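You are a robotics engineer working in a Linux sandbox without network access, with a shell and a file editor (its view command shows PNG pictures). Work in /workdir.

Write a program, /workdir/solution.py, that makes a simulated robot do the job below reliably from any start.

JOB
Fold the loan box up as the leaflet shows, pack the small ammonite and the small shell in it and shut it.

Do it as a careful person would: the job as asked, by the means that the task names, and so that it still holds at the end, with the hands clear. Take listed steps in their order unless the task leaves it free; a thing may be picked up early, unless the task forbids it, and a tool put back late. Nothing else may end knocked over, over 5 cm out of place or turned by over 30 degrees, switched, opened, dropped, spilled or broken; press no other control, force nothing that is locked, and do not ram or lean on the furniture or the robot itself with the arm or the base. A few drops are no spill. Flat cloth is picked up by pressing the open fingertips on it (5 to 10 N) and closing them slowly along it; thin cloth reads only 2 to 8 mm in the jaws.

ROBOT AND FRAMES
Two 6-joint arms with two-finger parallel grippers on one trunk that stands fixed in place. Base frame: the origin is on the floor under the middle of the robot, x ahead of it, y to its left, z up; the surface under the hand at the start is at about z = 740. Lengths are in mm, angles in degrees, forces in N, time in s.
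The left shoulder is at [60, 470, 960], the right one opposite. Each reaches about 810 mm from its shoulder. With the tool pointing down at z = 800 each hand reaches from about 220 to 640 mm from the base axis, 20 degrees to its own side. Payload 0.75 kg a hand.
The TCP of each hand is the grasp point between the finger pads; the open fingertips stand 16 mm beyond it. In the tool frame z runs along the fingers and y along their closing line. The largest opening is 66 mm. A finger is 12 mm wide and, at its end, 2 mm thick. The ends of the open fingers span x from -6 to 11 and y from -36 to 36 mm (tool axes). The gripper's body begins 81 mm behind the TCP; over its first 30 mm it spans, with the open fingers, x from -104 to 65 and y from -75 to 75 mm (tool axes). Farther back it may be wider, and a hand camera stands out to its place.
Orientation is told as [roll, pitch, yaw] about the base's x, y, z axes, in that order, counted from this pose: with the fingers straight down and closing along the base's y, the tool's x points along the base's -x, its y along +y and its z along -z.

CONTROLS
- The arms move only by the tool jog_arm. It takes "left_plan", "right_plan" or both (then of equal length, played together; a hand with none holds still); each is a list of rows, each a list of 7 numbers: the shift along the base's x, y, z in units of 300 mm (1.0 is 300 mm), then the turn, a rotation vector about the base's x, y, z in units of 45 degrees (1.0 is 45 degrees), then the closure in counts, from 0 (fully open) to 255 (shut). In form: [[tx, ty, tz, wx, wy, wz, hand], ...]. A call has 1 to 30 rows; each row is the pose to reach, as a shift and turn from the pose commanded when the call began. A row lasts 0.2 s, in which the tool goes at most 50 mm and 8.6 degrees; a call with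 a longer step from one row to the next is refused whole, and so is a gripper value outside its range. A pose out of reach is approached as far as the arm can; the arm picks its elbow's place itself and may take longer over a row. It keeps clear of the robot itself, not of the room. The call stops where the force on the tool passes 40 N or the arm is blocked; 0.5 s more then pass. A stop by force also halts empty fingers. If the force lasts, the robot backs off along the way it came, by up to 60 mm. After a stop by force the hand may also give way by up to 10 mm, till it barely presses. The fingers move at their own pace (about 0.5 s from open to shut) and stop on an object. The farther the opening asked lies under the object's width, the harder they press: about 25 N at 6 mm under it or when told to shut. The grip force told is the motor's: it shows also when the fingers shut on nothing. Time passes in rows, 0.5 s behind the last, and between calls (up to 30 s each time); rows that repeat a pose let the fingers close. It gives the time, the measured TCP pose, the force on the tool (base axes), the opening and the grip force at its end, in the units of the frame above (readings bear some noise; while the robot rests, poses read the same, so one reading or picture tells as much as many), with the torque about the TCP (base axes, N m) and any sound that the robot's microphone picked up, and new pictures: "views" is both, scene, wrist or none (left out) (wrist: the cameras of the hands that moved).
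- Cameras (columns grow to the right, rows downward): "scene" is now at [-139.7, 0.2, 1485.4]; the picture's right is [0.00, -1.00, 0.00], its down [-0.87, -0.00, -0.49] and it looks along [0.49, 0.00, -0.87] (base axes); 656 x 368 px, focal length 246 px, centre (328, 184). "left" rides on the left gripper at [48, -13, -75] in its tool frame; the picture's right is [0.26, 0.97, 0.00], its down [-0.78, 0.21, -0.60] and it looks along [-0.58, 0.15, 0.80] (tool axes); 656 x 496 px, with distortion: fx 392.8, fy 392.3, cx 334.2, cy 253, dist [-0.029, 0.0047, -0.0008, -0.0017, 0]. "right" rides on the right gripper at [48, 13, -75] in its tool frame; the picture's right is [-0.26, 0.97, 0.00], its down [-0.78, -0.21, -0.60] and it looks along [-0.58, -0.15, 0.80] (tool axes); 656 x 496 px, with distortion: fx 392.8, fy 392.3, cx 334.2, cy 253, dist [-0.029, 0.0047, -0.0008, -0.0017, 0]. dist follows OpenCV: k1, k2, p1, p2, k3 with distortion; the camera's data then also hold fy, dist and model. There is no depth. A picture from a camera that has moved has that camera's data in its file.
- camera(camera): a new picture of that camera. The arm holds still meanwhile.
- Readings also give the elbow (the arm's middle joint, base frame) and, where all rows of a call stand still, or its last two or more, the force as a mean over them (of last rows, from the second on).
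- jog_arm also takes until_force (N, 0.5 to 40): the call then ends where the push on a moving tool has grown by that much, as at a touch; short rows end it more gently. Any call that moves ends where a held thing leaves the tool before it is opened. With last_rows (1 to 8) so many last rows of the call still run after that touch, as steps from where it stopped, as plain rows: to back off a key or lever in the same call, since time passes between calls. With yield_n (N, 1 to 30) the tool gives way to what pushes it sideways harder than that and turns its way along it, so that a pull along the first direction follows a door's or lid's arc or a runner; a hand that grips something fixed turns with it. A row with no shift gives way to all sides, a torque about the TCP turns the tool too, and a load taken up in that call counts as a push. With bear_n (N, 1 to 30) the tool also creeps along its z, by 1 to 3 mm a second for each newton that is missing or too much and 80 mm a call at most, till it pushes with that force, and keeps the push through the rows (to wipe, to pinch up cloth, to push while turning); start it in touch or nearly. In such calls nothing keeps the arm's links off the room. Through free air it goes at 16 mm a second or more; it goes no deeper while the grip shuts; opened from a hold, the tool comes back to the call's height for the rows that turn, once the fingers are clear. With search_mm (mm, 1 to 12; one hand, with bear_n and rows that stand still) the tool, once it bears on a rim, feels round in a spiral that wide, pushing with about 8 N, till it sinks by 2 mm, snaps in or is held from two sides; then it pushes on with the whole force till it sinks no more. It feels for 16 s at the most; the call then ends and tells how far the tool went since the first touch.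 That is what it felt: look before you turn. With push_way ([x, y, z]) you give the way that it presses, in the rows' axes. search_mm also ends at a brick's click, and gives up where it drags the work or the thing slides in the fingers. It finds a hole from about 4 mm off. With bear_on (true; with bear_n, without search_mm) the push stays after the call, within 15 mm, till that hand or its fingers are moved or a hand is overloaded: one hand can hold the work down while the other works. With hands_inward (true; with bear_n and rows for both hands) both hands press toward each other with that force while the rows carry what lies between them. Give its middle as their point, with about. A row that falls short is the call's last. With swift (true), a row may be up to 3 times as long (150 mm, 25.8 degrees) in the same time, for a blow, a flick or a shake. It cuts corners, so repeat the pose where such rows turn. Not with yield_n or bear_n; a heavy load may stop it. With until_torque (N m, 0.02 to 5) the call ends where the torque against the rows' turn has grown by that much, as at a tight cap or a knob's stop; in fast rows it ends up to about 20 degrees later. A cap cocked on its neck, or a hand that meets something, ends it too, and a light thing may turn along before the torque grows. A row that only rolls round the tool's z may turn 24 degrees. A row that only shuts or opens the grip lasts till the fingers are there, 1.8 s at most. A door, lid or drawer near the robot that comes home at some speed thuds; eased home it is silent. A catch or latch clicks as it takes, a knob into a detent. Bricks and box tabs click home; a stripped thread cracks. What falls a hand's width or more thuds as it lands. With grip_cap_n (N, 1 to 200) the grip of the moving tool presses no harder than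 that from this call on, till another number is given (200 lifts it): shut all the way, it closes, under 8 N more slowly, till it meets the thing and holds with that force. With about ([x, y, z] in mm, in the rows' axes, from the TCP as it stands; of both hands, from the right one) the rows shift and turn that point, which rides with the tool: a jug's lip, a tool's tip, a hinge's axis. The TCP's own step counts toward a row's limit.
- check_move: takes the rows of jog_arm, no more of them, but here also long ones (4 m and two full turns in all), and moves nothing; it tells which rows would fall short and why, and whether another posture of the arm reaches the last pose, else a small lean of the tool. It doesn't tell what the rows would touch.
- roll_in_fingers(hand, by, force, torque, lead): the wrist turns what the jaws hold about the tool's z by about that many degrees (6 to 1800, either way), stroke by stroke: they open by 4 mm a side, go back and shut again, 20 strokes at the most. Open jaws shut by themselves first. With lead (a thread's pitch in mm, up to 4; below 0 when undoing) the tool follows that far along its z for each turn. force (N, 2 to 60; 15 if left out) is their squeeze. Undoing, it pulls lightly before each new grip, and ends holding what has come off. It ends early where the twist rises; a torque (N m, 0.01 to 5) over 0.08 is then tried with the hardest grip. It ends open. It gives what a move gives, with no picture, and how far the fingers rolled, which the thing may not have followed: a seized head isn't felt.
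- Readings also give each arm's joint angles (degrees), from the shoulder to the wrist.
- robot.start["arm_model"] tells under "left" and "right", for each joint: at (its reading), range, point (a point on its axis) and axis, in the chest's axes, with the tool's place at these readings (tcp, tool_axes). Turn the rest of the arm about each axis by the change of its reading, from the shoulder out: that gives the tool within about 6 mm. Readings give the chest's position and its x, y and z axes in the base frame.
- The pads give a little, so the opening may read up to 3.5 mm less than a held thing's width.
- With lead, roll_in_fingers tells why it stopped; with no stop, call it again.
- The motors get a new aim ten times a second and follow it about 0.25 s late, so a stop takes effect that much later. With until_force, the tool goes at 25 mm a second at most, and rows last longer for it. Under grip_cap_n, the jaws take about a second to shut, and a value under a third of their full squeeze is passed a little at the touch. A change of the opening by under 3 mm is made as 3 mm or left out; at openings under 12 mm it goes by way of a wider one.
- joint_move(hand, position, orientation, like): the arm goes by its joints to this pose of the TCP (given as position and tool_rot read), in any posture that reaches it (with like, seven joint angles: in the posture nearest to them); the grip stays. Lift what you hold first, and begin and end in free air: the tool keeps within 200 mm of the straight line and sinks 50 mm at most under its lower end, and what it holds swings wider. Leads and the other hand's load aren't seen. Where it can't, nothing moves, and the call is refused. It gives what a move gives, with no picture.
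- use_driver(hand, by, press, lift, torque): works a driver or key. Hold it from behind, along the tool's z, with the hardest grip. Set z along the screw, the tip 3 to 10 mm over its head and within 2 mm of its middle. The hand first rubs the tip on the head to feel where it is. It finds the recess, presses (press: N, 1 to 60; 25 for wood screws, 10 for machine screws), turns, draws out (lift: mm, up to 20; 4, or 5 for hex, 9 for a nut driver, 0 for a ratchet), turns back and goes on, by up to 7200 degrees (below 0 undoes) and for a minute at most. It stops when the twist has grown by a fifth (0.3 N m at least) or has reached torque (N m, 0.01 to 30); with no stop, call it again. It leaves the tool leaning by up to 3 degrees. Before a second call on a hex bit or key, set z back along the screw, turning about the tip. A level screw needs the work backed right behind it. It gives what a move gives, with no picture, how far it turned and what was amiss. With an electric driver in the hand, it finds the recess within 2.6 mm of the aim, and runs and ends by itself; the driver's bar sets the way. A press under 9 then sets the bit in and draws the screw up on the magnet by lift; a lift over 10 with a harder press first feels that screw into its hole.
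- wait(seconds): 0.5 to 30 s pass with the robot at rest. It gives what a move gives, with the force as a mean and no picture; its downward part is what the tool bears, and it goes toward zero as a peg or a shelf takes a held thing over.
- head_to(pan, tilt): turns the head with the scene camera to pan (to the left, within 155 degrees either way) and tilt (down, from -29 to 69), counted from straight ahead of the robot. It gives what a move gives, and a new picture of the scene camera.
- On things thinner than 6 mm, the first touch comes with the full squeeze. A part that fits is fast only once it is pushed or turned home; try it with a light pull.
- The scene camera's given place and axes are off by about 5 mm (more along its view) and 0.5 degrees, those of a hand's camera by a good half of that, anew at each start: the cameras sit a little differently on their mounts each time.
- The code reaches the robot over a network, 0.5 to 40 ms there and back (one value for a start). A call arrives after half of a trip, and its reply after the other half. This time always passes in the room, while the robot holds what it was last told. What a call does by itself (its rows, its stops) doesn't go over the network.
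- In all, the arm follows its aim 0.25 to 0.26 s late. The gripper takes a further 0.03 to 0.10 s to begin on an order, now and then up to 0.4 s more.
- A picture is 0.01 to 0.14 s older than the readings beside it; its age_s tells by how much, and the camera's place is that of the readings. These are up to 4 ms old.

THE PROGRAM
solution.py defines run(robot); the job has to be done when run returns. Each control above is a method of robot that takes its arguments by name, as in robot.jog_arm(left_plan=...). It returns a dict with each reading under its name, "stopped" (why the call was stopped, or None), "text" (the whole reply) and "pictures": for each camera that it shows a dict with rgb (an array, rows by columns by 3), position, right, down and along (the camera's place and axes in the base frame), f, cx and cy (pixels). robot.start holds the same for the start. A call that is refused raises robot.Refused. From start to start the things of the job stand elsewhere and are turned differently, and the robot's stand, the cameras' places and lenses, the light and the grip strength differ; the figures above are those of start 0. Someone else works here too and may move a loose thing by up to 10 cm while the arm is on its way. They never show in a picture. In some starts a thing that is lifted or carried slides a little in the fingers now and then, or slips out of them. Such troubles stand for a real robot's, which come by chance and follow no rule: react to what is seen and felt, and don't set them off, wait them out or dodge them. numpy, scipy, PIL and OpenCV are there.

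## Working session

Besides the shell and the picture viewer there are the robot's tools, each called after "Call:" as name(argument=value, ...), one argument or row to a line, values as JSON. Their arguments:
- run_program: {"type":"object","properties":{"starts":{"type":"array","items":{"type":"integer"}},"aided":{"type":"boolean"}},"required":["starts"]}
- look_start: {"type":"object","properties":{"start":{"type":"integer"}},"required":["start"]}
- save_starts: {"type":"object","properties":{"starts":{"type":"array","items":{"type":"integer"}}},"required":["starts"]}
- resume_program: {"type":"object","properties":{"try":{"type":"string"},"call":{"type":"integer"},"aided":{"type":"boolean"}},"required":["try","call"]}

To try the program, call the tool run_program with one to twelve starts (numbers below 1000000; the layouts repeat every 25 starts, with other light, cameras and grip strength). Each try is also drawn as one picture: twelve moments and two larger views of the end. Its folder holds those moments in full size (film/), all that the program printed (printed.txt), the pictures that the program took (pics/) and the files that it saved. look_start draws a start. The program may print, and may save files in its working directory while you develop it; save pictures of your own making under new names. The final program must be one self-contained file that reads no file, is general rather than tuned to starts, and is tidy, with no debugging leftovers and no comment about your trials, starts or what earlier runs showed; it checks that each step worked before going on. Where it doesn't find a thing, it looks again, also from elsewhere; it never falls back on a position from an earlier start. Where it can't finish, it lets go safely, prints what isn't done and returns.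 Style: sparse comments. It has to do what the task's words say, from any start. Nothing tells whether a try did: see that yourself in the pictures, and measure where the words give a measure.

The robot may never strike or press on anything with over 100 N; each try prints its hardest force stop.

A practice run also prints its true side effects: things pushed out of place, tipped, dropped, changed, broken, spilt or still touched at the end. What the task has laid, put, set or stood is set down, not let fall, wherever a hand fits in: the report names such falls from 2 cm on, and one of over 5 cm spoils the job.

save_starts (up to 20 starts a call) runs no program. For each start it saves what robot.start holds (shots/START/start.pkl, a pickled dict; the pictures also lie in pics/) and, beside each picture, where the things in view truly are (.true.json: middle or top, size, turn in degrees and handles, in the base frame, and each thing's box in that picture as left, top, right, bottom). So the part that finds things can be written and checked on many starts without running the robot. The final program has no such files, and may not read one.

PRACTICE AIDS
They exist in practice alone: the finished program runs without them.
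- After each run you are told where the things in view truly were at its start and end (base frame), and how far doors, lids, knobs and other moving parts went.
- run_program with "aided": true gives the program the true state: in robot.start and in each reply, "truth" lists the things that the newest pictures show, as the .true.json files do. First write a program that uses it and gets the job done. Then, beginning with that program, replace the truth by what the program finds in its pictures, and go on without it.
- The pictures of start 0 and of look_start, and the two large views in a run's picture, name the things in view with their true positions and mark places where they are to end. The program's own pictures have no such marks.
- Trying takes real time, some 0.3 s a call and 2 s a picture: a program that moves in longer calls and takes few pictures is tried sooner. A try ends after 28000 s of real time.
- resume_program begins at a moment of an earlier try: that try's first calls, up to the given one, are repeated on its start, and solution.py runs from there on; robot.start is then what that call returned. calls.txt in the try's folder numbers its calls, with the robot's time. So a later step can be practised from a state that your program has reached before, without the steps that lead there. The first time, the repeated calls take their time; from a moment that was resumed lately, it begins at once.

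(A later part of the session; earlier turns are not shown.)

```bash
cd /workdir && cat dev/dbg.py dev/ops.py dev/mk.sh dev/fake.py dev/lib.py dev/cat.py
```

```text
import pickle
np.set_printoptions(precision=1,suppress=True,linewidth=200)
class Spy:
    def __init__(s,robot): s.r=robot; s.start=robot.start; s.Refused=robot.Refused; s.log=[]; s.n=0; s.truth={}; s.see(robot.start)
    def see(s,r):
        for t in r.get('truth') or []: s.truth[t['name']]=t
        s.fresh={t['name'] for t in r.get('truth') or []}
    def __getattr__(s,name):
        def f(**kw):
            r=getattr(s.r,name)(**kw); s.n+=1; s.see(r); s.log.append((name,kw,r))
            odd=[l for l in r['text'].split('\n') if not l.startswith(('left_','right_','time','chest','head','left joints','right joints','stops so far'))]
            if odd and odd!=['taken'] and odd!=['']: print(f'   [{s.n}]',' | '.join(odd)[:330])
            return r
        return f
    def folds(s,all=False):
        return {n[9:].replace('right ','r').replace('left ','l'):round(t['now']) for n,t in s.truth.items() if 'now' in t and n.startswith('loan') and (all or n in s.fresh) and abs(t['now'])>.6}
    def box(s):
        t=s.truth.get('loan box'); return (t['centre'],t['yaw'],t['tilt']) if t else (0,0,0)
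def save_state(rig,spy,name):
    pickle.dump(dict(world=rig.world.__dict__,servo={h:s.__dict__ for h,s in rig.servo.items()},goal={h:g.__dict__ for h,g in rig.goal.items()}),open(name+'.pkl','wb')); print('STATE',name,'call',spy.n)
def load_state(rig,path):
    d=pickle.load(open(path,'rb')); rig.world.__dict__.update(d['world'])
    for h in HANDS: rig.servo[h].__dict__.update(d['servo'][h]); rig.goal[h].__dict__.update(d['goal'][h])
def lean(az,tilt,closing):
    a,t=rad(az),rad(tilt); return tool_axes((np.sin(t)*np.cos(a),np.sin(t)*np.sin(a),-np.cos(t)),vec(*closing))
def resume(robot,path):
    spy=Spy(robot); rig=Rig.__new__(Rig); rig.robot=spy; rig.reply=robot.start
    rig.world=World.__new__(World); rig.servo={h:Servo.__new__(Servo) for h in HANDS}; rig.goal={h:Pose.__new__(Pose) for h in HANDS}
    load_state(rig,'/workdir/runs/'+path+'.pkl'); return spy,rig
def fresh(robot,cal='cal1'):
    spy=Spy(robot); rig=Rig(spy); rig.world.x,rig.world.P=pickle.load(open(f'/workdir/dev/{cal}.pkl','rb'))
    rig.goal={h:rig.pose(h) for h in HANDS}; return spy,rig
def natural(w,hand,p,R):
    """of the two ways round, the one with the wrist less rolled"""
    return min((R,R@rot(Z*np.pi)),key=lambda A: abs(w.joints(hand,p,A)[5]+w.joints(hand,p,A)[3]*np.cos(w.joints(hand,p,A)[4])))
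def travel(rig,hand,pose,height=860,above=25):
    a=rig.goal[hand]; up=lambda s: s.shifted(Z*max(0,height-s.p[2]))
    rig.move(hand,up(a),up(pose),pose.shifted(Z*above),step=40)
PARK={'left':Pose((320,330,950),DOWN),'right':Pose((320,-400,950),DOWN)}
class Crease:
    def __init__(self, world, name, along=0.0):
        panel = PANELS[name]
        R, t = world.frames()[panel.parent]
        self.out, self.up = R @ panel.outward, R[:, 2]
        self.axis = np.cross(self.out, self.up)
        self.origin = t + R @ panel.pivot + along * self.axis
    def ray(self, a): return self.out * np.cos(rad(a)) + self.up * np.sin(rad(a))
    def at(self, r, a): return self.origin + r * self.ray(a)
class Finger:
    def __init__(s,hand,R,outward=None):
        s.hand,s.R=hand,R; s.which=0 if outward is None else np.sign(R[:,1]@outward)
    def at(s,p,push=(0,0,0),gap=OPEN):
        gap=gap*abs(s.which); return Pose(p-tip(s.R,gap,s.which),s.R,gap,push)
class Lab:
    def __init__(s,spy,rig):
        s.spy,s.rig,s.w=spy,rig,rig.world; s.held=None; play=rig.play; s.least=[99,99,99]; s.q=np.zeros((0,6))
        def checked(paths,*a,**k):
            for h,path in paths.items():
                o=rig.goal[[x for x in HANDS if x!=h][0]]
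                for p in path:
                    q=s.w.joints(h,p.p,p.R); q=q+jacobian(h,q)[:3].T@p.push/1000/STIFFNESS
                    s.q=np.vstack([s.q,deg(q)]); s.least=np.minimum(s.least,[hands_apart(p,o),PLATFORM.distance(hand_points(p)),deg(min((q-JOINT_LOW).min(),(JOINT_HIGH-q).min()))])
            return play(paths,*a,**k)
        rig.play=checked
    def loc(s,p): o,B=s.w.box(); return (p-o)@B
    def show(s,tag,f=None):
        t=''
        if f: p=s.rig.pose(f.hand); t=f"tip {s.loc(p.p+tip(p.R,p.gap,f.which))} F {s.rig.force(f.hand)@s.w.box()[1]}"
        print(tag,t,s.news(),*s.spy.box(),*([s.least] if min(s.least)<(12 if type(s.spy.r).__name__!="Fake" else 30) else []),*([s.q.min(0).round(),s.q.max(0).round()] if s.least[2]<0 else [])); s.least=[99,99,99]; s.q=np.zeros((0,6))
    def news(s):
        now=s.spy.folds(True); old=getattr(s,'old',{}); s.old=now
        return ' '.join(f'{k}={now.get(k,0)}' for k in {**old,**now} if now.get(k,0)!=old.get(k,0))
    def truth(s,spread=1.0):
        names={'front':'front wall','top':'wall top','inner':'inner wall','back':'back wall','flap':'lid flap','left wing':'left lid wing','right wing':'right lid wing'}
        for n in HINGES:
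            t=s.spy.truth.get('loan box '+names.get(n,n))
            if t: s.w.assume_fold(n,t['now'],spread if abs(t['now'])>1 else .3)
    def look(s,hand,spread=3):
        v=s.rig.view(hand); s.truth(); b=s.w.x[BOX]; s.w.assume_box(b[0],b[1],b[5],spread); s.w.quality=(0,0)
        print('look',s.w.update(v),*s.w.quality,s.w.x[BOX][:2],round(deg(s.w.x[BOX][5]),1),*s.spy.box())
    def posture(s,hand,p,toward,leaning,closing,camera=None):
        z=toward*np.sin(rad(leaning))-Z*np.cos(rad(leaning)); R=natural(s.w,hand,p,tool_axes(z,closing))
        return R@rot(Z*np.pi) if camera is not None and R[:,0]@toward*camera<0 else R
    def hold(s,hand,x,y,leaning=40,force=20,height=830,camera=None):
        o,B=s.w.box(); p=o+B@vec(x,y,1.5); f=Finger(hand,s.posture(hand,p,Y*SIDE[hand],leaning,X,camera))
        travel(s.rig,hand,f.at(p),height,6); s.rig.settle(hand,1.5)
        s.rig.move(hand,f.at(p,-force*Z),step=3,free=False); s.held=(f,p,force)
    def brace(s,back=0*Z): f,p,force=s.held; return f.at(p,-force*Z+back)
    def rehold(s,x,y):
        f,p,force=s.held; o,B=s.w.box(); q=o+B@vec(x,y,1.5)
        s.rig.move(f.hand,f.at(p),f.at(p+Z*10),f.at(q+Z*10),f.at(q),f.at(q,-force*Z),step=6,free=False); s.held=(f,q,force)
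    def holding(s,hand,force=20):
        g=s.rig.goal[hand]; s.held=(Finger(hand,g.R),g.p+tip(g.R),force)
    def shift(s,x,y):
        f,p,force=s.held; o,B=s.w.box(); d=vec(x,y,o[2])-o
        s.rig.move(f.hand,f.at(p,-10*Z),f.at(p+d*.1,-10*Z+unit(d)*2.6),f.at(p+d,-10*Z+unit(d)*2.6),f.at(p+d,-force*Z),step=6,free=False)
        g=s.rig.pose(f.hand); q=g.p+tip(g.R); s.held=(f,vec(q[0],q[1],p[2]),force); s.rig.move(f.hand,s.brace(),free=False)
        s.w.assume_box(*(o+q-p)[:2],s.w.x[BOX][5],5); s.show('shifted',f)
    def release(s):
        f,p,_=s.held; s.rig.move(f.hand,f.at(p),f.at(p+Z*30),step=8,free=False); s.held=None
    def drag(s,x,y,yaw,spots):
        o,B=s.w.box(); o2,B2=vec(x,y,o[2]),rot(Z*yaw); fs={}
        for h,at in spots.items():
            fs[h]=f=Finger(h,s.posture(h,o,Y*SIDE[h],25,X)); travel(s.rig,h,f.at(o+B@vec(*at,1.5)),830,6)
        def at(k,force,dz=0): 
            Bk=rot(rotvec(B2@B.T)*k)@B; return {h:fs[h].at(o+(o2-o)*k+Bk@vec(*a,1.5+dz),-force*Z) for h,a in spots.items()}
        n=int(max(np.linalg.norm(at(1,0)[h].p-at(0,0)[h].p) for h in spots)/6)+2
        rows=[at(0,0,3),at(0,0),at(0,5),at(0,10),at(0,10)]+[at(k,10) for k in np.linspace(0,1,n)]+[at(1,10),at(1,5),at(1,0),at(1,0,5),at(1,0,15),at(1,0,35)]
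        s.rig.play({h:[r[h] for r in rows] for h in spots},free=False); s.w.assume_box(x,y,yaw,6); s.show('dragged')
    def edge_finger(s,hand,c,leaning=20,tilt=9,camera=None):
        along=c.axis*np.sign(c.axis@(c.origin-shoulder(hand)))
        return Finger(hand,rot(-c.axis*rad(tilt))@s.posture(hand,c.origin,along,leaning,c.out,camera),c.out)
    def lift(s,f,c,L,radial,up,to=45):
        rig,h,H=s.rig,f.hand,s.held[0].hand
        travel(rig,h,f.at(c.at(L+8,0)+Z*4),830,0); rig.settle(h)
        e=lambda a,push,dz,lift=0,r=L: f.at(c.at(r,a)+Z*dz,lift*c.ray(a+90)-push*c.ray(a))
        rig.play({h:[e(0,0,-3,r=L+6)]*2+[e(0,4,-3)]*2},free=False); s.show('in',f)
        arc=[e(0,radial*k,-3) for k in (.55,.85,1)]+[e(a,radial,-1,up*min(1,a/15)) for a in range(3,to+1,3)]
        rig.play({h:arc,H:[s.brace(c.out*radial*k) for k in (.2,.4,.55)]},free=False); s.show('arc',f)
        rig.play({h:[e(to,radial*k,0,up*.75) for k in (.65,.3,0)]+[e(to-5,0,0,r=L+13)]*2,H:[s.brace(c.out*radial*k) for k in (.35,.15,0)]},free=False)
        rig.move(h,f.at(c.at(L+12,0)+Z*5),step=10); s.show('beside',f)
    def ride(s,f,c,L,a,force,r):
        if a>60:
            g=Finger(f.hand,rot(-c.axis*rad(np.interp(a,(90,140),(0,getattr(f,'extra',0)))))@f.R,c.out)
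            return g.at(c.at(r,a)-c.ray(a+90)*1.5,c.ray(a+90)*force,np.interp(a,(60,90,130),(OPEN,40,14)))
        depth=min(L-r,L*np.sin(rad(a))-3)
        return f.at(c.at(L,a)+f.R[:,2]*0-c.ray(80)*depth,c.ray(155)*force/np.sin(rad(min(90,a+25))))
    def sweep(s,f,c,L,a0,a1,force,r):
        s.rig.move(f.hand,*[s.ride(f,c,L,a,force,r) for a in np.linspace(a0,a1,int(abs(a1-a0)/10)+2)],step=8,free=False); s.show(a1,f)
    def back(s,f,c,L,a0,a1,r):
        s.rig.move(f.hand,*[s.ride(f,c,L,a,0,r) for a in np.linspace(a0,a1,int(abs(a1-a0)/10)+2)],step=8,free=False)
        s.rig.move(f.hand,s.rig.goal[f.hand].shifted(Z*45))
    def ear(s,hand,name,flip,to=150,wait=20,r=36):
        side=PANELS[name].parent; was=s.w.angle(side); s.w.assume_fold(side,85,0); c=Crease(s.w,name); s.w.assume_fold(side,was,1)
        down=-c.axis*np.sign(c.axis[2]); R=tool_axes(down,c.up)
        if (R[:,0]@c.out>0)==flip: R=R@rot(Z*np.pi)
        def at(a,gap=0): A=rot(c.axis*rad(a))@R; return Pose(c.at(r,a)-A@vec(3.5,0,TIP_Z),A,gap)
        print('q6',[round(deg(s.w.joints(hand,at(a).p,at(a).R)[5])) for a in (0,to)])
        f=Finger(hand,R)
        travel(s.rig,hand,at(0,40),850,35); s.rig.settle(hand,1.5); s.rig.move(hand,at(0,40),step=10)
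        s.rig.play({hand:[at(0)]*6},free=False,grip_cap_n=16); print('gap',s.rig.reply[hand+'_finger_gap'],end=' '); s.show('grip',f)
        for a0,a1 in ((0,90),(90,to)):
            s.rig.play({hand:[at(a) for a in np.linspace(a0,a1,int((a1-a0)/7)+2)[1:]]},free=False); print('gap',s.rig.reply[hand+'_finger_gap'],end=' '); s.show(a1,f)
        s.spy.wait(seconds=wait)
        s.rig.play({hand:[at(a) for a in np.linspace(to,88,10)]+[at(88,30)]*3},free=False,grip_cap_n=200); s.rig.move(hand,s.rig.goal[hand].shifted(Z*50)); s.show('rest')
    def need(s,name,least):
        if type(s.spy.r).__name__!='Fake' and s.spy.truth['loan box '+name]['now']<least: raise SystemExit
    def roll_pose(s,hand,c,beta,force=0,squeeze=0,rho=32):
        way=lambda b: c.ray(90+b)
        p=c.at(49.1,90)+6.7*way(beta/2)+rho*way(beta)-1.5*way(beta+90)
        tilt=np.interp(beta,(90,150),(25,0)); R=rot(-c.axis*rad(tilt))@s.posture(hand,c.origin,X,0,c.out)
        f=Finger(hand,R,-c.out); u=-(p-c.origin)@c.out
        gap=min(OPEN,(u+1.5)/np.cos(rad(tilt)))-squeeze if beta>=90 else np.interp(beta,(30,90),(60,43))
        return f,f.at(p,way(beta+90)*force,gap)
    def carry(s,h,x,y,yaw):
        rig=s.rig; o,B=s.w.box(); R=s.posture(h,o,X,0,B[:,1]); at=vec(0,-65.8,22)
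        a=Finger(h,R).at(o+B@at); B2=rot(Z*yaw); b=Finger(h,B2@B.T@R).at(vec(x,y,o[2])+B2@at)
        travel(rig,h,a.shifted(gap=36),850,40); rig.move(h,a.shifted(gap=36),step=12); rig.settle(h,1.5)
        rig.play({h:[a]*5},free=False); p=rig.pose(h); rig.move(h,b,step=10); rig.settle(h,1.5); q=rig.pose(h)
        rig.play({h:[b.shifted(gap=36)]*4},free=False); rig.move(h,b.shifted(Z*60,36))
        T=q.R@p.R.T; n=q.p+T@(o-p.p); s.w.assume_box(n[0],n[1],s.w.x[BOX][5]+rotvec(T)[2],3); s.show('carried')
#!/bin/bash
cd /workdir; cat src/*.py dev/dbg.py dev/ops.py dev/${1:-exp}.py > solution.py; python3 -m py_compile solution.py
# dry run of solution.py against an ideal robot, to catch slips of the pen
import sys,pickle,runpy,os,numpy as np
os.makedirs('/tmp/dry',exist_ok=True); os.chdir('/tmp/dry')
G=runpy.run_path('/workdir/solution.py')
from scipy.spatial.transform import Rotation
class Refused(Exception): pass
class Fake:
    Refused=Refused
    def __init__(s,start): s.start=start; s.r=dict(start); s.r['stopped']=None; s.r['text']=''; s.aim={}
    def jog_arm(s,**kw):
        s.r=dict(s.r)
        for h in ('left','right'):
            if h+'_plan' in kw:
                rows=np.array(kw[h+'_plan']); d=np.diff(np.vstack([np.zeros(7),rows]),axis=0)
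                assert len(rows)<=30
                p,R=G['read_pose'](s.r,h); p=p+rows[-1,:3]*300; R=G['rot'](np.radians(rows[-1,3:6]*45))@R
                s.r[h+'_position']=list(p); s.r[h+'_tool_rot']=list(Rotation.from_matrix(R@G['DOWN']).as_euler('xyz',degrees=True)); s.r[h+'_finger_gap']=66*(1-rows[-1,6]/255)
        return s.r
    def __getattr__(s,n): return lambda **kw: {**s.r,'pictures':s.start['pictures']}
st=pickle.load(open('/workdir/shots/%s/start.pkl'%(sys.argv[1] if len(sys.argv)>1 else 1),'rb'))
import json,glob
st['truth']=[t for f in glob.glob('/workdir/shots/%s/pics/*.true.json'%(sys.argv[1] if len(sys.argv)>1 else 1)) for t in json.load(open(f))['things']]
S=G['Servo']
def commands(self,joints,poses,at):
    self.sliding=np.zeros(6); return [G['Pose'](*G['forward'](self.hand,q),p.gap) for q,p in zip(joints,poses)]
def rows(self,aims):
    self.aim=G['read_pose'](F.r,self.hand); return rows0(self,aims)
rows0=S.rows; S.commands=commands; S.rows=rows; S.learn=lambda s,q: None
F=Fake(st); G['run'](F)
import glob,pickle,time,json,os,sys
for f in sorted(glob.glob('/workdir/src/*.py')): exec(compile(open(f).read(),f,'exec'))
np.set_printoptions(precision=2,suppress=True,linewidth=200)
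TRUE=np.load('/workdir/dev/truepose.npy')
import sys,cv2,numpy as np
ims=[cv2.imread(p) for p in sys.argv[2:]]
n=int(sys.argv[1]); h=max(i.shape[0] for i in ims); w=max(i.shape[1] for i in ims)
ims=[cv2.copyMakeBorder(i,0,h-i.shape[0],0,w-i.shape[1],cv2.BORDER_CONSTANT) for i in ims]
while len(ims)%n: ims.append(np.zeros_like(ims[0]))
cv2.imwrite('/workdir/m.png',np.vstack([np.hstack(ims[i:i+n]) for i in range(0,len(ims),n)]))
```

```bash
cd /workdir && for f in exp_roll exp_click exp_wings exp_lid3 exp_tuck; do echo "## $f"; cat dev/$f.py; done; cat dev/base.py dev/top.py dev/t.py; ls runs | tr '\n' ' '
```

```text
## exp_roll
def run(robot):
    spy,rig=resume(robot,'028_start1/b'); w=rig.world; L=Lab(spy,rig); h='left'; L.holding('right',22)
    view=Pose((345,130,870),natural(w,'left',vec(345,130,870),lean(-85,0,X)))
    c=Crease(w,'front'); R0=L.posture(h,c.origin,X,0,c.out); f=Finger(h,R0)
    gap=lambda: print('gap',rig.reply['left_finger_gap'],end=' ')
    def pinch(a,t,gap=0,back=0,force=0):
        R=rot(c.axis*rad(a+t-90))@R0
        return Pose(c.at(49.1,a)+c.ray(a+t)*(2+back)-R@vec(3.5,0,TIP_Z),R,gap,-force*c.ray(a+70))
    rig.move(h,pinch(43,12,40,70)); rig.move(h,pinch(43,12,40,0),step=12); rig.settle(h)
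    rig.play({h:[pinch(43,12)]*6},free=False); gap(); L.show('grip',f)
    for (a0,t0,f0),(a1,t1,f1) in (((43,12,0),(30,45,4)),((30,45,4),(12,85,6)),((12,85,6),(4,118,6))):
        rig.play({h:[pinch(a0+(a1-a0)*k,t0+(t1-t0)*k,force=f0+(f1-f0)*k) for k in np.linspace(0,1,8)[1:]]},free=False); gap(); L.show(t1,f)
    spy.wait(seconds=5); L.show('held',f)
    rig.play({h:[pinch(4+31*k,118-42*k,force=6*(1-k)) for k in np.linspace(0,1,8)]},free=False); L.show('back',f)
    rig.play({h:[pinch(35,76,30)]*3+[pinch(35,76,30,b) for b in (20,40,60,75)]},free=False); L.show('rest',f)
    rig.move(h,view.shifted(vec(0,40,30))); L.look(h); L.show('free'); save_state(rig,spy,'a')
    def outer(a,r,tilt,gap=OPEN,push=0*Z): return Finger(h,rot(-c.axis*rad(tilt))@R0,c.out).at(c.at(r,a)-1.5*c.ray(a+90),push,gap)
    f=Finger(h,R0,c.out); a0=w.angle('front')
    travel(rig,h,outer(a0-12,75,45).shifted(Z*15),870,0)
    rig.move(h,outer(a0-12,62,45),outer(a0-12,42,45),step=10); L.show('under',f)
    rig.move(h,*[outer(a,42,45,push=2.5*c.ray(a+90)) for a in np.linspace(a0,89,6)],step=10,free=False); L.show('up',f); spy.camera(camera='left')
    back=-2*c.out
    for r,tilt,g in ((41,28,50),(40,12,42),(38,0,40),(30,-3,38),(23,-3,32),(21,0,22),(20,0,14)):
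        rig.move(h,outer(89,r,tilt,g,-3*Z*(tilt<20)+back*(tilt>20)),step=6,free=False); gap(); L.show(r,f)
    save_state(rig,spy,'c')
    rig.play({h:[outer(89,20,0,9,-2*Z).shifted(gap=0,push=-2*Z)]*4},free=False); gap(); L.show('squeeze',f)
    rig.play({h:[rig.goal[h].shifted(gap=30)]*4},free=False); L.show('open',f)
    rig.move(h,rig.goal[h].shifted(Z*60),view); L.look(h); L.show('end')
    save_state(rig,spy,'d')
## exp_click
def run(robot):
    spy,rig=resume(robot,'034_start1/d'); w=rig.world; L=Lab(spy,rig); h='left'
    rig.servo['right'].reset(rig.reply); rig.goal['right']=rig.pose('right'); rig.move('right',rig.goal['right'].shifted(vec(0,-30,40)))
    w.assume_box(370,-13.5,w.x[BOX][5],3); L.look(h,4)
    view=Pose((345,130,870),natural(w,'left',vec(345,130,870),lean(-85,0,X)))
    c=Crease(w,'front'); R0=L.posture(h,c.origin,X,0,c.out); f=Finger(h,R0,c.out)
    gap=lambda: print('gap',rig.reply['left_finger_gap'],rig.reply['left_gripper_force'],end=' ')
    def mid(z,gap,push=0*Z): return Finger(h,R0).at(c.origin-c.out*5+Z*z,push).shifted(gap=gap,push=push)
    travel(rig,h,mid(40,36),850,20); rig.move(h,mid(6,36),step=10); rig.settle(h); L.show('low',f)
    for g in (22,14,0):
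        rig.play({h:[mid(6,g)]*4},free=False); gap(); L.show(g,f)
    rig.play({h:[mid(6,30)]*4},free=False); L.show('open',f)
    rig.move(h,rig.goal[h].shifted(Z*70),step=10); L.show('up'); save_state(rig,spy,'a')
    R=L.posture(h,c.origin,X,0,X); f=Finger(h,R); p=c.origin-c.out*5+Z*52
    travel(rig,h,f.at(p),850,8); rig.settle(h)
    for force in (8,16,24,32):
        rig.move(h,f.at(p,-force*Z),step=3,free=False); rig.play({h:[rig.goal[h]]*2},free=False); L.show(force,f)
    rig.move(h,f.at(p),f.at(p+Z*40),step=8,free=False)
    rig.move(h,view); L.look(h); L.show('end')
    save_state(rig,spy,'d')
## exp_wings
def run(robot):
    spy,rig=resume(robot,'035_start1/d'); w=rig.world; L=Lab(spy,rig); h='right'; L.truth(.5)
    travel(rig,h,Pose((360,-330,880),natural(w,h,vec(360,-330,880),lean(60,0,X))),880,0)
    L.carry('left',388,80,np.pi)
    p=vec(380,-70,930); travel(rig,h,Pose(p,natural(w,h,p,lean(90,0,X))),900,0); L.look(h); rig.move(h,rig.goal[h].shifted(vec(0,-180,0)))
    L.hold('left',32,174,30,24,860,1); L.show('hold'); save_state(rig,spy,'a')
    for name,along,span,leaning,cam in (('left wing',8,41.3,25,1),('right wing',-8,41.3,18,1),('flap',0,41.8,0,None)):
        if name=='right wing': L.rehold(-32,174)
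        if name=='flap': L.rehold(0,148)
        c=Crease(w,name,along); f=L.edge_finger(h,c,leaning,9,cam); f.extra=14*(name=='flap')
        if name!='left wing':
            g=rig.goal[h]; rig.move(h,Pose((g.p[0],-250,850),g.R),Pose((290,-250,850),f.R))
        L.lift(f,c,span,16,4)
        L.sweep(f,c,span,25,90,3,32); L.sweep(f,c,span,90,140,3.5,32); L.sweep(f,c,span,140,168,4,32)
        spy.wait(seconds=5); L.show('held',f); L.back(f,c,span,168,85,32); L.show('rest')
        save_state(rig,spy,name[0])
    L.release(); rig.move('right',rig.goal['right'].shifted(vec(0,-100,60))); travel(rig,'left',Pose((365,70,900),natural(w,'left',vec(365,70,900),lean(-85,0,X))),900,0); L.look('left'); L.show('end')
    save_state(rig,spy,'d')
## exp_lid3
def run(robot):
    spy,rig=resume(robot,'043_start1/a'); w=rig.world; L=Lab(spy,rig); h='right'; H='left'; L.truth(.5)
    rig.move(H,rig.goal[H].shifted(Y*60))
    L.hold('left',32,174,30,24,860,1)
    for name,along,span,leaning,cam,to in (('left wing',8,41.3,25,1,157),('right wing',-8,41.3,18,1,152)):
        c=Crease(w,name,along); f=L.edge_finger(h,c,leaning,9,cam); f.extra=0
        if name=='right wing': L.rehold(-32,174)
        g=rig.goal[h]; rig.move(h,Pose((g.p[0],-250,870),g.R),Pose((290,-250,870),f.R))
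        travel(rig,h,L.ride(f,c,span,65,0,32).shifted(c.out*6),870,0)
        L.sweep(f,c,span,70,to,3,32)
        spy.wait(seconds=5); L.back(f,c,span,to,75,32); L.show('rest')
    L.release(); rig.move('right',rig.goal['right'].shifted(vec(0,-100,60))); travel(rig,'left',Pose((365,70,900),natural(w,'left',vec(365,70,900),lean(-85,0,X))),900,0); L.look('left'); L.show('end')
    save_state(rig,spy,'a')
    L.need('right lid wing',60)
    o,B=w.box(); c=Crease(w,'back'); fl=w.angle('flap')
    L.hold(H,0,35,25,18,860,1)
    R0=L.posture(h,c.origin,X,0,c.out)
    def grip(b,gap=0,pull=0):
        tilt=fl-90+b*.95; R=rot(c.axis*rad(tilt))@R0
        return Pose(c.at(177,b)+c.ray(fl+b)*12-R@vec(3.5,0,TIP_Z),R,gap,pull*c.ray(b)+.3*pull*c.ray(b+90))
    f=Finger(h,R0); g=grip(0,30)
    travel(rig,h,g.shifted(-g.R[:,2]*45),860,0); rig.move(h,g,step=12); rig.settle(h,1.5); rig.play({h:[grip(0)]*5},free=False)
    rig.play({h:[grip(b,0,min(4,1+b)) for b in range(0,37,3)]},free=False); L.show('lifted',f)
    spy.wait(seconds=5)
    rig.play({h:[grip(b) for b in (32,28,24,20,16)]+[grip(16,40)]*3},free=False); g=rig.goal[h]; rig.move(h,g.shifted(-g.R[:,2]*50)); L.show('rest',f)
    fh,p,_=L.held; q=o+B@vec(0,-69,50.6)
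    rig.move(H,fh.at(p),fh.at(p+Z*65),fh.at(q+Z*15),fh.at(q+Z*5),step=15); rig.settle(H,1.5); rig.move(H,fh.at(q,-16*Z+4*B[:,1]),step=3,free=False); L.show('top',fh)
    save_state(rig,spy,'b')
    def push(b,l,leaning=45,force=1.2,rho=108):
        R=L.posture(h,c.origin,-c.out,leaning,c.axis,-1); corner=R@vec(np.interp(b+l,(120,150),(-1.5,8.5)),0,TIP_Z)
        return Pose(c.at(49,b)+rho*c.ray(b+l)-1.5*c.ray(b+l+90)-corner,R,0,force*c.ray(b+l+90))
    travel(rig,h,push(4,0,45,0,185),900,20); rig.move(h,push(4,0,45,0,185),push(4,0,45,0,130),push(6,0,45,0,120),push(20,0,rho=118),step=12); L.show('under')
    f=Finger(h,rig.goal[h].R)
    for stage in ([(b,5,45,1.2,114) for b in (30,40,50,60)],[(70,6),(80,8),(90,10)],[(90,20),(90,30)],[(90,40),(89,50)]):
        rig.move(h,*[push(*s) for s in stage],step=12,free=False); L.show(stage[-1][:2],f)
    save_state(rig,spy,'c')
    if spy.truth['loan box']['tilt']>2: return
    R=L.posture(H,o,B[:,1],38,B[:,0],1); g=Finger(H,R)
    def fence(y,z): return Pose(o+B@vec(0,y,z)-R@vec(8.5,0,TIP_Z),R,0)
    rig.move(H,rig.goal[H].shifted(),fence(-75,66),fence(-105,66),step=6,free=False); L.show('off',g)
    rig.move(h,push(90,57,42,rho=100),push(90,66,40,rho=100),step=6,free=False); L.show(66,f)
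    save_state(rig,spy,'e')
    rig.move(H,fence(-95,72),fence(-75,64),fence(-57,59),step=4,free=False); L.show('fence',g)
    for l in (70,73,77):
        rig.move(h,push(89,l,40,2.5,rho=100),step=4,free=False); L.show(l,f)
    rig.move(H,fence(-75,68),fence(-130,110),step=10,free=False); L.show('away',g)
    rig.move(h,push(90,90,40,3,rho=100),step=4,free=False); L.show(90,f)
    rig.move(h,push(90,90,40,8,rho=100),step=3,free=False); L.show('press',f); spy.wait(seconds=8); save_state(rig,spy,'f')
    rig.move(h,push(90,90,40,0,rho=100),push(90,90,40,0,rho=100).shifted(Z*60),step=5,free=False); L.show('off')
    rig.move(h,rig.goal[h].shifted(vec(0,-150,50))); rig.move(H,Pose((375,200,900),natural(w,'left',vec(365,130,900),lean(-85,0,X)))); spy.camera(camera='left'); L.show('end')
    spy.wait(seconds=30); spy.camera(camera='left'); L.show('later')
## exp_tuck
def run(robot):
    spy,rig=resume(robot,'044_start1/e'); w=rig.world; L=Lab(spy,rig); h='right'; H='left'
    w.assume_box(396,83,rad(-179),1); o,B=w.box(); c=Crease(w,'back')
    f=Finger(h,rig.goal[h].R)
    def corner(l,flap,sa=24,sb=22,push=0*Z,lift=0,away=0):
        E=c.at(49,90)+128*c.ray(90+l); b=E-sb*c.ray(90+l)-(1.5+lift)*c.ray(180+l); a=E+sa*c.ray(90+l+flap)-(1.5+away)*c.ray(180+l+flap)
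        u=unit(b-a); z=np.cross(u,c.axis); z*=-np.sign(z[2]); R=natural(w,H,E,tool_axes(z,u))
        if (R[:,0]@X)>0: R=R@rot(Z*np.pi)
        return Pose((a+b)/2-R@vec(3.5,0,TIP_Z),R,np.linalg.norm(b-a),push)
    def tips():
        p=rig.pose(H); return [L.loc(p.p+p.R@vec(3.5,s*p.gap/2,TIP_Z))[1:] for s in (1,-1)]
    rig.move(H,rig.goal[H].shifted(vec(0,40,20)),step=10)
    def push(b,l,leaning=45,force=1.2,rho=100):
        R=L.posture(h,c.origin,-c.out,leaning,c.axis,-1); corner=R@vec(np.interp(b+l,(120,150),(-1.5,8.5)),0,TIP_Z)
        return Pose(c.at(49,b)+rho*c.ray(b+l)-1.5*c.ray(b+l+90)-corner,R,0,force*c.ray(b+l+90))
    rig.move(h,push(90,66,56,2,66),step=5,free=False); L.show('slid',f)
    s=corner(66,53,lift=25,away=25); s.gap=50; s.p=s.p+Y*8
    travel(rig,H,s,900,0); L.show('over')
    rig.move(H,corner(66,53,lift=3,away=8),step=8); rig.settle(H); rig.move(H,corner(67,53,away=3,push=-1.2*Z),free=False); print(tips(),end=' '); L.show('took')
    R=rig.goal[h].R; stop=lambda y,z,force=0: Pose(o+B@vec(0,y,z)-R@vec(8.5,0,TIP_Z),R,0,-force*B[:,1])
    rig.move(h,rig.goal[h].shifted(vec(0,-30,30)),stop(95,80),stop(85,32),stop(73,32),step=15); rig.settle(h); L.show('behind',f)
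    save_state(rig,spy,'a')
    for fl in (65,78,90,103):
        F=np.interp(fl,(55,95),(0,3.5)); rig.play({H:[corner(67,fl-6,push=F*c.ray(247+fl)-1.5*Z),corner(67,fl,push=F*c.ray(247+fl)-1.5*Z)],h:[stop(70.6,32,F)]},free=False); print(tips(),end=' '); L.show(fl,f)
    for l,fl in ((70,103),(73,101),(76,98)):
        rig.play({H:[corner(l,fl,push=3*c.ray(180+l+fl)-2.5*Z)]*2},free=False); print(tips(),end=' '); L.show(l,f)
    rig.play({H:[corner(76,fl,push=-2.5*Z) for fl in (90,75,60,45,30,20,10)],h:[stop(70.6,32,0)]},free=False); L.show('let',f)
    def press(l,force): 
        s=corner(76,14,push=-force*Z); E=lambda l: c.at(49,90)+106*c.ray(90+l)
        return Pose(s.p+E(l)-E(76)-B[:,1]*10,s.R,s.gap+20,s.push)
    rig.move(H,press(76,2),press(83,3),press(90,4),step=5,free=False); L.show(90)
    rig.move(H,press(90,10),free=False); L.show('press'); spy.wait(seconds=5)
    rig.move(H,press(90,0),press(90,0).shifted(Z*30),step=5,free=False); L.show('off')
    rig.move(h,stop(110,45),stop(160,120)); rig.move(H,Pose((375,200,900),natural(w,'left',vec(365,130,900),lean(-85,0,X)))); spy.camera(camera='left'); L.show('end')
    spy.wait(seconds=30); spy.camera(camera='left'); L.show('later')
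import numpy as np, cv2, pickle, time
from scipy.spatial.transform import Rotation as Rot
R0=np.diag([-1.,1,-1])
def rpy2R(r): return Rot.from_euler('xyz',r,degrees=True).as_matrix()@R0
def R2rpy(R): return Rot.from_matrix(R@R0).as_euler('xyz',degrees=True)
class B:
    def __init__(s,robot):
        s.r=robot; s.last=robot.start
        s.cmd={h:s.pose(h) for h in('left','right')}
        s.grip={'left':0,'right':0}
    def pose(s,h): return np.array(s.last[h+'_position'],float),rpy2R(s.last[h+'_tool_rot'])
    def move(s,left=None,right=None,speed=40,rs=8,hold=1,**kw):
        tg={h:t for h,t in(('left',left),('right',right)) if t is not None}
        n=1
        for h,t in tg.items():
            p,R=s.cmd[h]
            n=max(n,int(np.ceil(np.linalg.norm(np.array(t[0])-p)/speed)),int(np.ceil(np.degrees(Rot.from_matrix(t[1]@R.T).magnitude())/rs)))
        plans={}
        for h,t in tg.items():
            p,R=s.cmd[h]
            if len(t)>2: s.grip[h]=t[2]
            d=(np.array(t[0])-p)/300; w=np.degrees(Rot.from_matrix(t[1]@R.T).as_rotvec())/45
            plans[h+'_plan']=[[*map(float,d*min(1,(i+1)/n)),*map(float,w*min(1,(i+1)/n)),s.grip[h]] for i in range(n+hold)]
            s.cmd[h]=(np.array(t[0],float),t[1])
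        s.last=s.r.jog_arm(**plans,**kw)
        return s.last
import pickle,numpy as np,cv2
def proj(c,P):
    d=P-c['position']; z=d@c['along']; x=d@c['right']/z; y=d@c['down']/z
    if c.get('dist') is not None:
        k1,k2,p1,p2,k3=c['dist']; r=x*x+y*y; g=1+k1*r+k2*r*r
        x,y=x*g+2*p1*x*y+p2*(r+2*x*x),y*g+p1*(r+2*y*y)+2*p2*x*y
    return np.stack([c['f']*x+c['cx'],c.get('fy',c['f'])*y+c['cy']],-1)
if __name__=='__main__':
  ims=[]
  for i in range(25):
    c=pickle.load(open(f'shots/{i}/start.pkl','rb'))['pictures']['scene']
    X,Y=np.meshgrid(np.arange(900,150,-3.),np.arange(550,-650,-3.),indexing='ij')
    uv=proj(c,np.stack([X,Y,X*0+740],-1)).astype(np.float32)
    im=cv2.remap(c['rgb'][...,::-1],uv[...,0],uv[...,1],cv2.INTER_LINEAR)
    for x in range(200,900,100): cv2.line(im,(0,(900-x)//3),(8,(900-x)//3),(0,255,255))
    cv2.line(im,(0,(900-500)//3),(400,(900-500)//3),(0,160,0)); cv2.line(im,(550//3,0),(550//3,250),(0,160,0))
    cv2.putText(im,str(i),(12,20),0,.7,(0,255,255),2); ims.append(im)
  cv2.imwrite('m.png',np.vstack([np.hstack(ims[i*5:i*5+5]) for i in range(5)]))
exec(open('/workdir/dev/lib.py').read())
ims=[]
for s in range(25):
    st=pickle.load(open(f'shots/{s}/start.pkl','rb')); line=[]
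    for n in ('scene','left','right'):
        v=View(n,st,st); m=Map(v,v.given,(250,-500),(520,300),4.)
        x,y,yaw=TRUE[s][:3]
        sh=m.fill([vec(x,y,0)+p.outline@rot(Z*yaw).T for p in PANELS.values()]).astype(np.uint8)
        a=(cv2.erode(sh,np.ones((11,11)))>0)&m.seen; b=(cv2.dilate(sh,np.ones((13,13)))==0)&m.seen
        f=lambda k: np.percentile(m.warmth[k]*1000,[5,50,85]).round().astype(int) if k.sum()>50 else None
        line.append(f'{n[0]} card {f(a)} mat {f(b)}')
    print(s,' | '.join(line))
003_start0 004_start1 004_start8 005_start1 006_start1 007_start1 008_start1 009_start1 010_start1 011_start1 012_start1 013_start1 014_start1 015_start1 016_start1 017_start1 018_start1 019_start1 020_start1 021_start1 022_start1 023_start1 024_start1 025_start1 026_start1 027_start1 028_start1 029_start1 030_start1 031_start1 032_start1 033_start1 034_start1 035_start1 036_start1 037_start1 038_start1 039_start1 040_start1 041_start1 042_start1 043_start1 044_start1 045_start1 046_start1 
```

```bash
cd /workdir && python3 dev/top.py; python3 -c "
import numpy as np, json, glob
np.set_printoptions(precision=1,suppress=True,linewidth=200)
T=np.load('dev/truepose.npy')
for s in range(25):
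    th={}
    for f in glob.glob(f'shots/{s}/pics/*.true.json'):
        for t in json.load(open(f))['things']: th[t['name']]=t
    print(s,T[s][:2],round(np.degrees(T[s][2])),[(n[:12],t.get('centre',t.get('top')),t.get('yaw')) for n,t in th.items() if not n.startswith('loan')])
"; ls runs/046_start1 runs/046_start1/film
```

```text
0 [ 353.3 -214.3] 37 [('small ammoni', [370.0, 270.0, 751.0], -174.0), ('small shell', [322.0, 154.0, 751.0], -172.0)]
1 [359.6 -91.9] -170 [('small ammoni', [420.0, 243.0, 751.0], -99.0), ('small shell', [359.0, 117.0, 751.0], 174.0)]
2 [460.7 -87.3] 144 [('small ammoni', [480.0, 168.0, 751.0], -65.0), ('small shell', [332.0, 170.0, 751.0], 50.0)]
3 [355.4 -44.1] 139 [('small ammoni', [650.0, -152.0, 751.0], -87.0), ('small shell', [574.0, 100.0, 751.0], 157.0), ('box leaflet', [632.0, -460.0, 873.0], -136.0)]
4 [ 440.1 -141.3] 144 [('small ammoni', [320.0, 226.0, 751.0], -29.0), ('small shell', [393.0, 120.0, 751.0], -149.0)]
5 [ 426. -197.] 149 [('small ammoni', [410.0, 97.0, 751.0], 84.0), ('small shell', [279.0, -17.0, 751.0], 37.0)]
6 [ 380.3 -123.1] 175 [('small ammoni', [440.0, 81.0, 751.0], 108.0), ('small shell', [581.0, 101.0, 751.0], -70.0)]
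7 [ 384.7 -104. ] 143 [('small ammoni', [427.0, 163.0, 751.0], 103.0), ('small shell', [495.0, 255.0, 751.0], -82.0)]
8 [ 367.  -131.9] 171 [('small ammoni', [269.0, 115.0, 751.0], -74.0), ('small shell', [348.0, 226.0, 751.0], -105.0)]
9 [ 347.7 -143.7] -156 [('small ammoni', [455.0, 72.0, 751.0], -34.0), ('small shell', [522.0, -41.0, 751.0], -1.0)]
10 [ 310.2 -188. ] 174 [('small ammoni', [330.0, 113.0, 751.0], 116.0), ('small shell', [389.0, 36.0, 751.0], 71.0)]
11 [256.7 -97.2] 171 [('small ammoni', [329.0, 214.0, 751.0], 16.0), ('small shell', [422.0, 246.0, 751.0], -40.0), ('box leaflet', [607.0, -61.0, 873.0], -93.0)]
12 [ 340.7 -188.4] 162 [('small ammoni', [362.0, 81.0, 751.0], -10.0), ('small shell', [377.0, 148.0, 751.0], 13.0)]
13 [ 381.1 -114. ] 170 [('small ammoni', [437.0, 128.0, 751.0], -32.0), ('small shell', [558.0, 146.0, 751.0], 85.0)]
14 [275.3 -98.8] 161 [('small ammoni', [335.0, 208.0, 751.0], -67.0), ('small shell', [407.0, 313.0, 751.0], -27.0), ('box leaflet', [693.0, -71.0, 873.0], -78.0)]
15 [368.8 -96.6] -143 [('small ammoni', [306.0, 183.0, 751.0], -149.0), ('small shell', [500.0, 206.0, 751.0], 143.0)]
16 [239.7 -85.6] -176 [('small ammoni', [463.0, 155.0, 751.0], 53.0), ('small shell', [336.0, 112.0, 751.0], -106.0)]
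17 [ 324.1 -149.2] -164 [('small ammoni', [446.0, 137.0, 751.0], 57.0), ('small shell', [458.0, 223.0, 751.0], -159.0)]
18 [443.4 -95. ] -173 [('small ammoni', [357.0, 101.0, 751.0], 70.0), ('small shell', [273.0, 88.0, 751.0], -39.0)]
19 [ 388.2 -184.3] -163 [('small ammoni', [450.0, 83.0, 751.0], 82.0), ('small shell', [532.0, 149.0, 751.0], 141.0)]
20 [ 301.4 -240.3] 152 [('small ammoni', [393.0, 13.0, 751.0], -108.0), ('small shell', [286.0, 118.0, 751.0], -23.0), ('box leaflet', [693.0, -249.0, 873.0], -108.0)]
21 [ 311.6 -138.9] -170 [('small ammoni', [502.0, 131.0, 751.0], 180.0), ('small shell', [287.0, 142.0, 751.0], 12.0)]
22 [ 400.8 -141.2] -165 [('small ammoni', [516.0, 196.0, 751.0], -52.0), ('small shell', [423.0, 180.0, 751.0], -3.0)]
23 [ 357.5 -119.2] -156 [('small ammoni', [390.0, 88.0, 751.0], 67.0), ('small shell', [515.0, 119.0, 751.0], 16.0)]
24 [357.6  67.3] -165 [('small ammoni', [508.0, 311.0, 751.0], -34.0), ('small shell', [267.0, 336.0, 751.0], -38.0)]
runs/046_start1:
a.pkl
calls.txt
film
film.png
pics
printed.txt
solution.py

runs/046_start1/film:
00_875s.png
01_875s.png
02_875s.png
03_923s.png
04_923s.png
05_923s.png
06_923s.png
07_923s.png
08_923s.png
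09_954s.png
10_954s.png
11_954s.png
```

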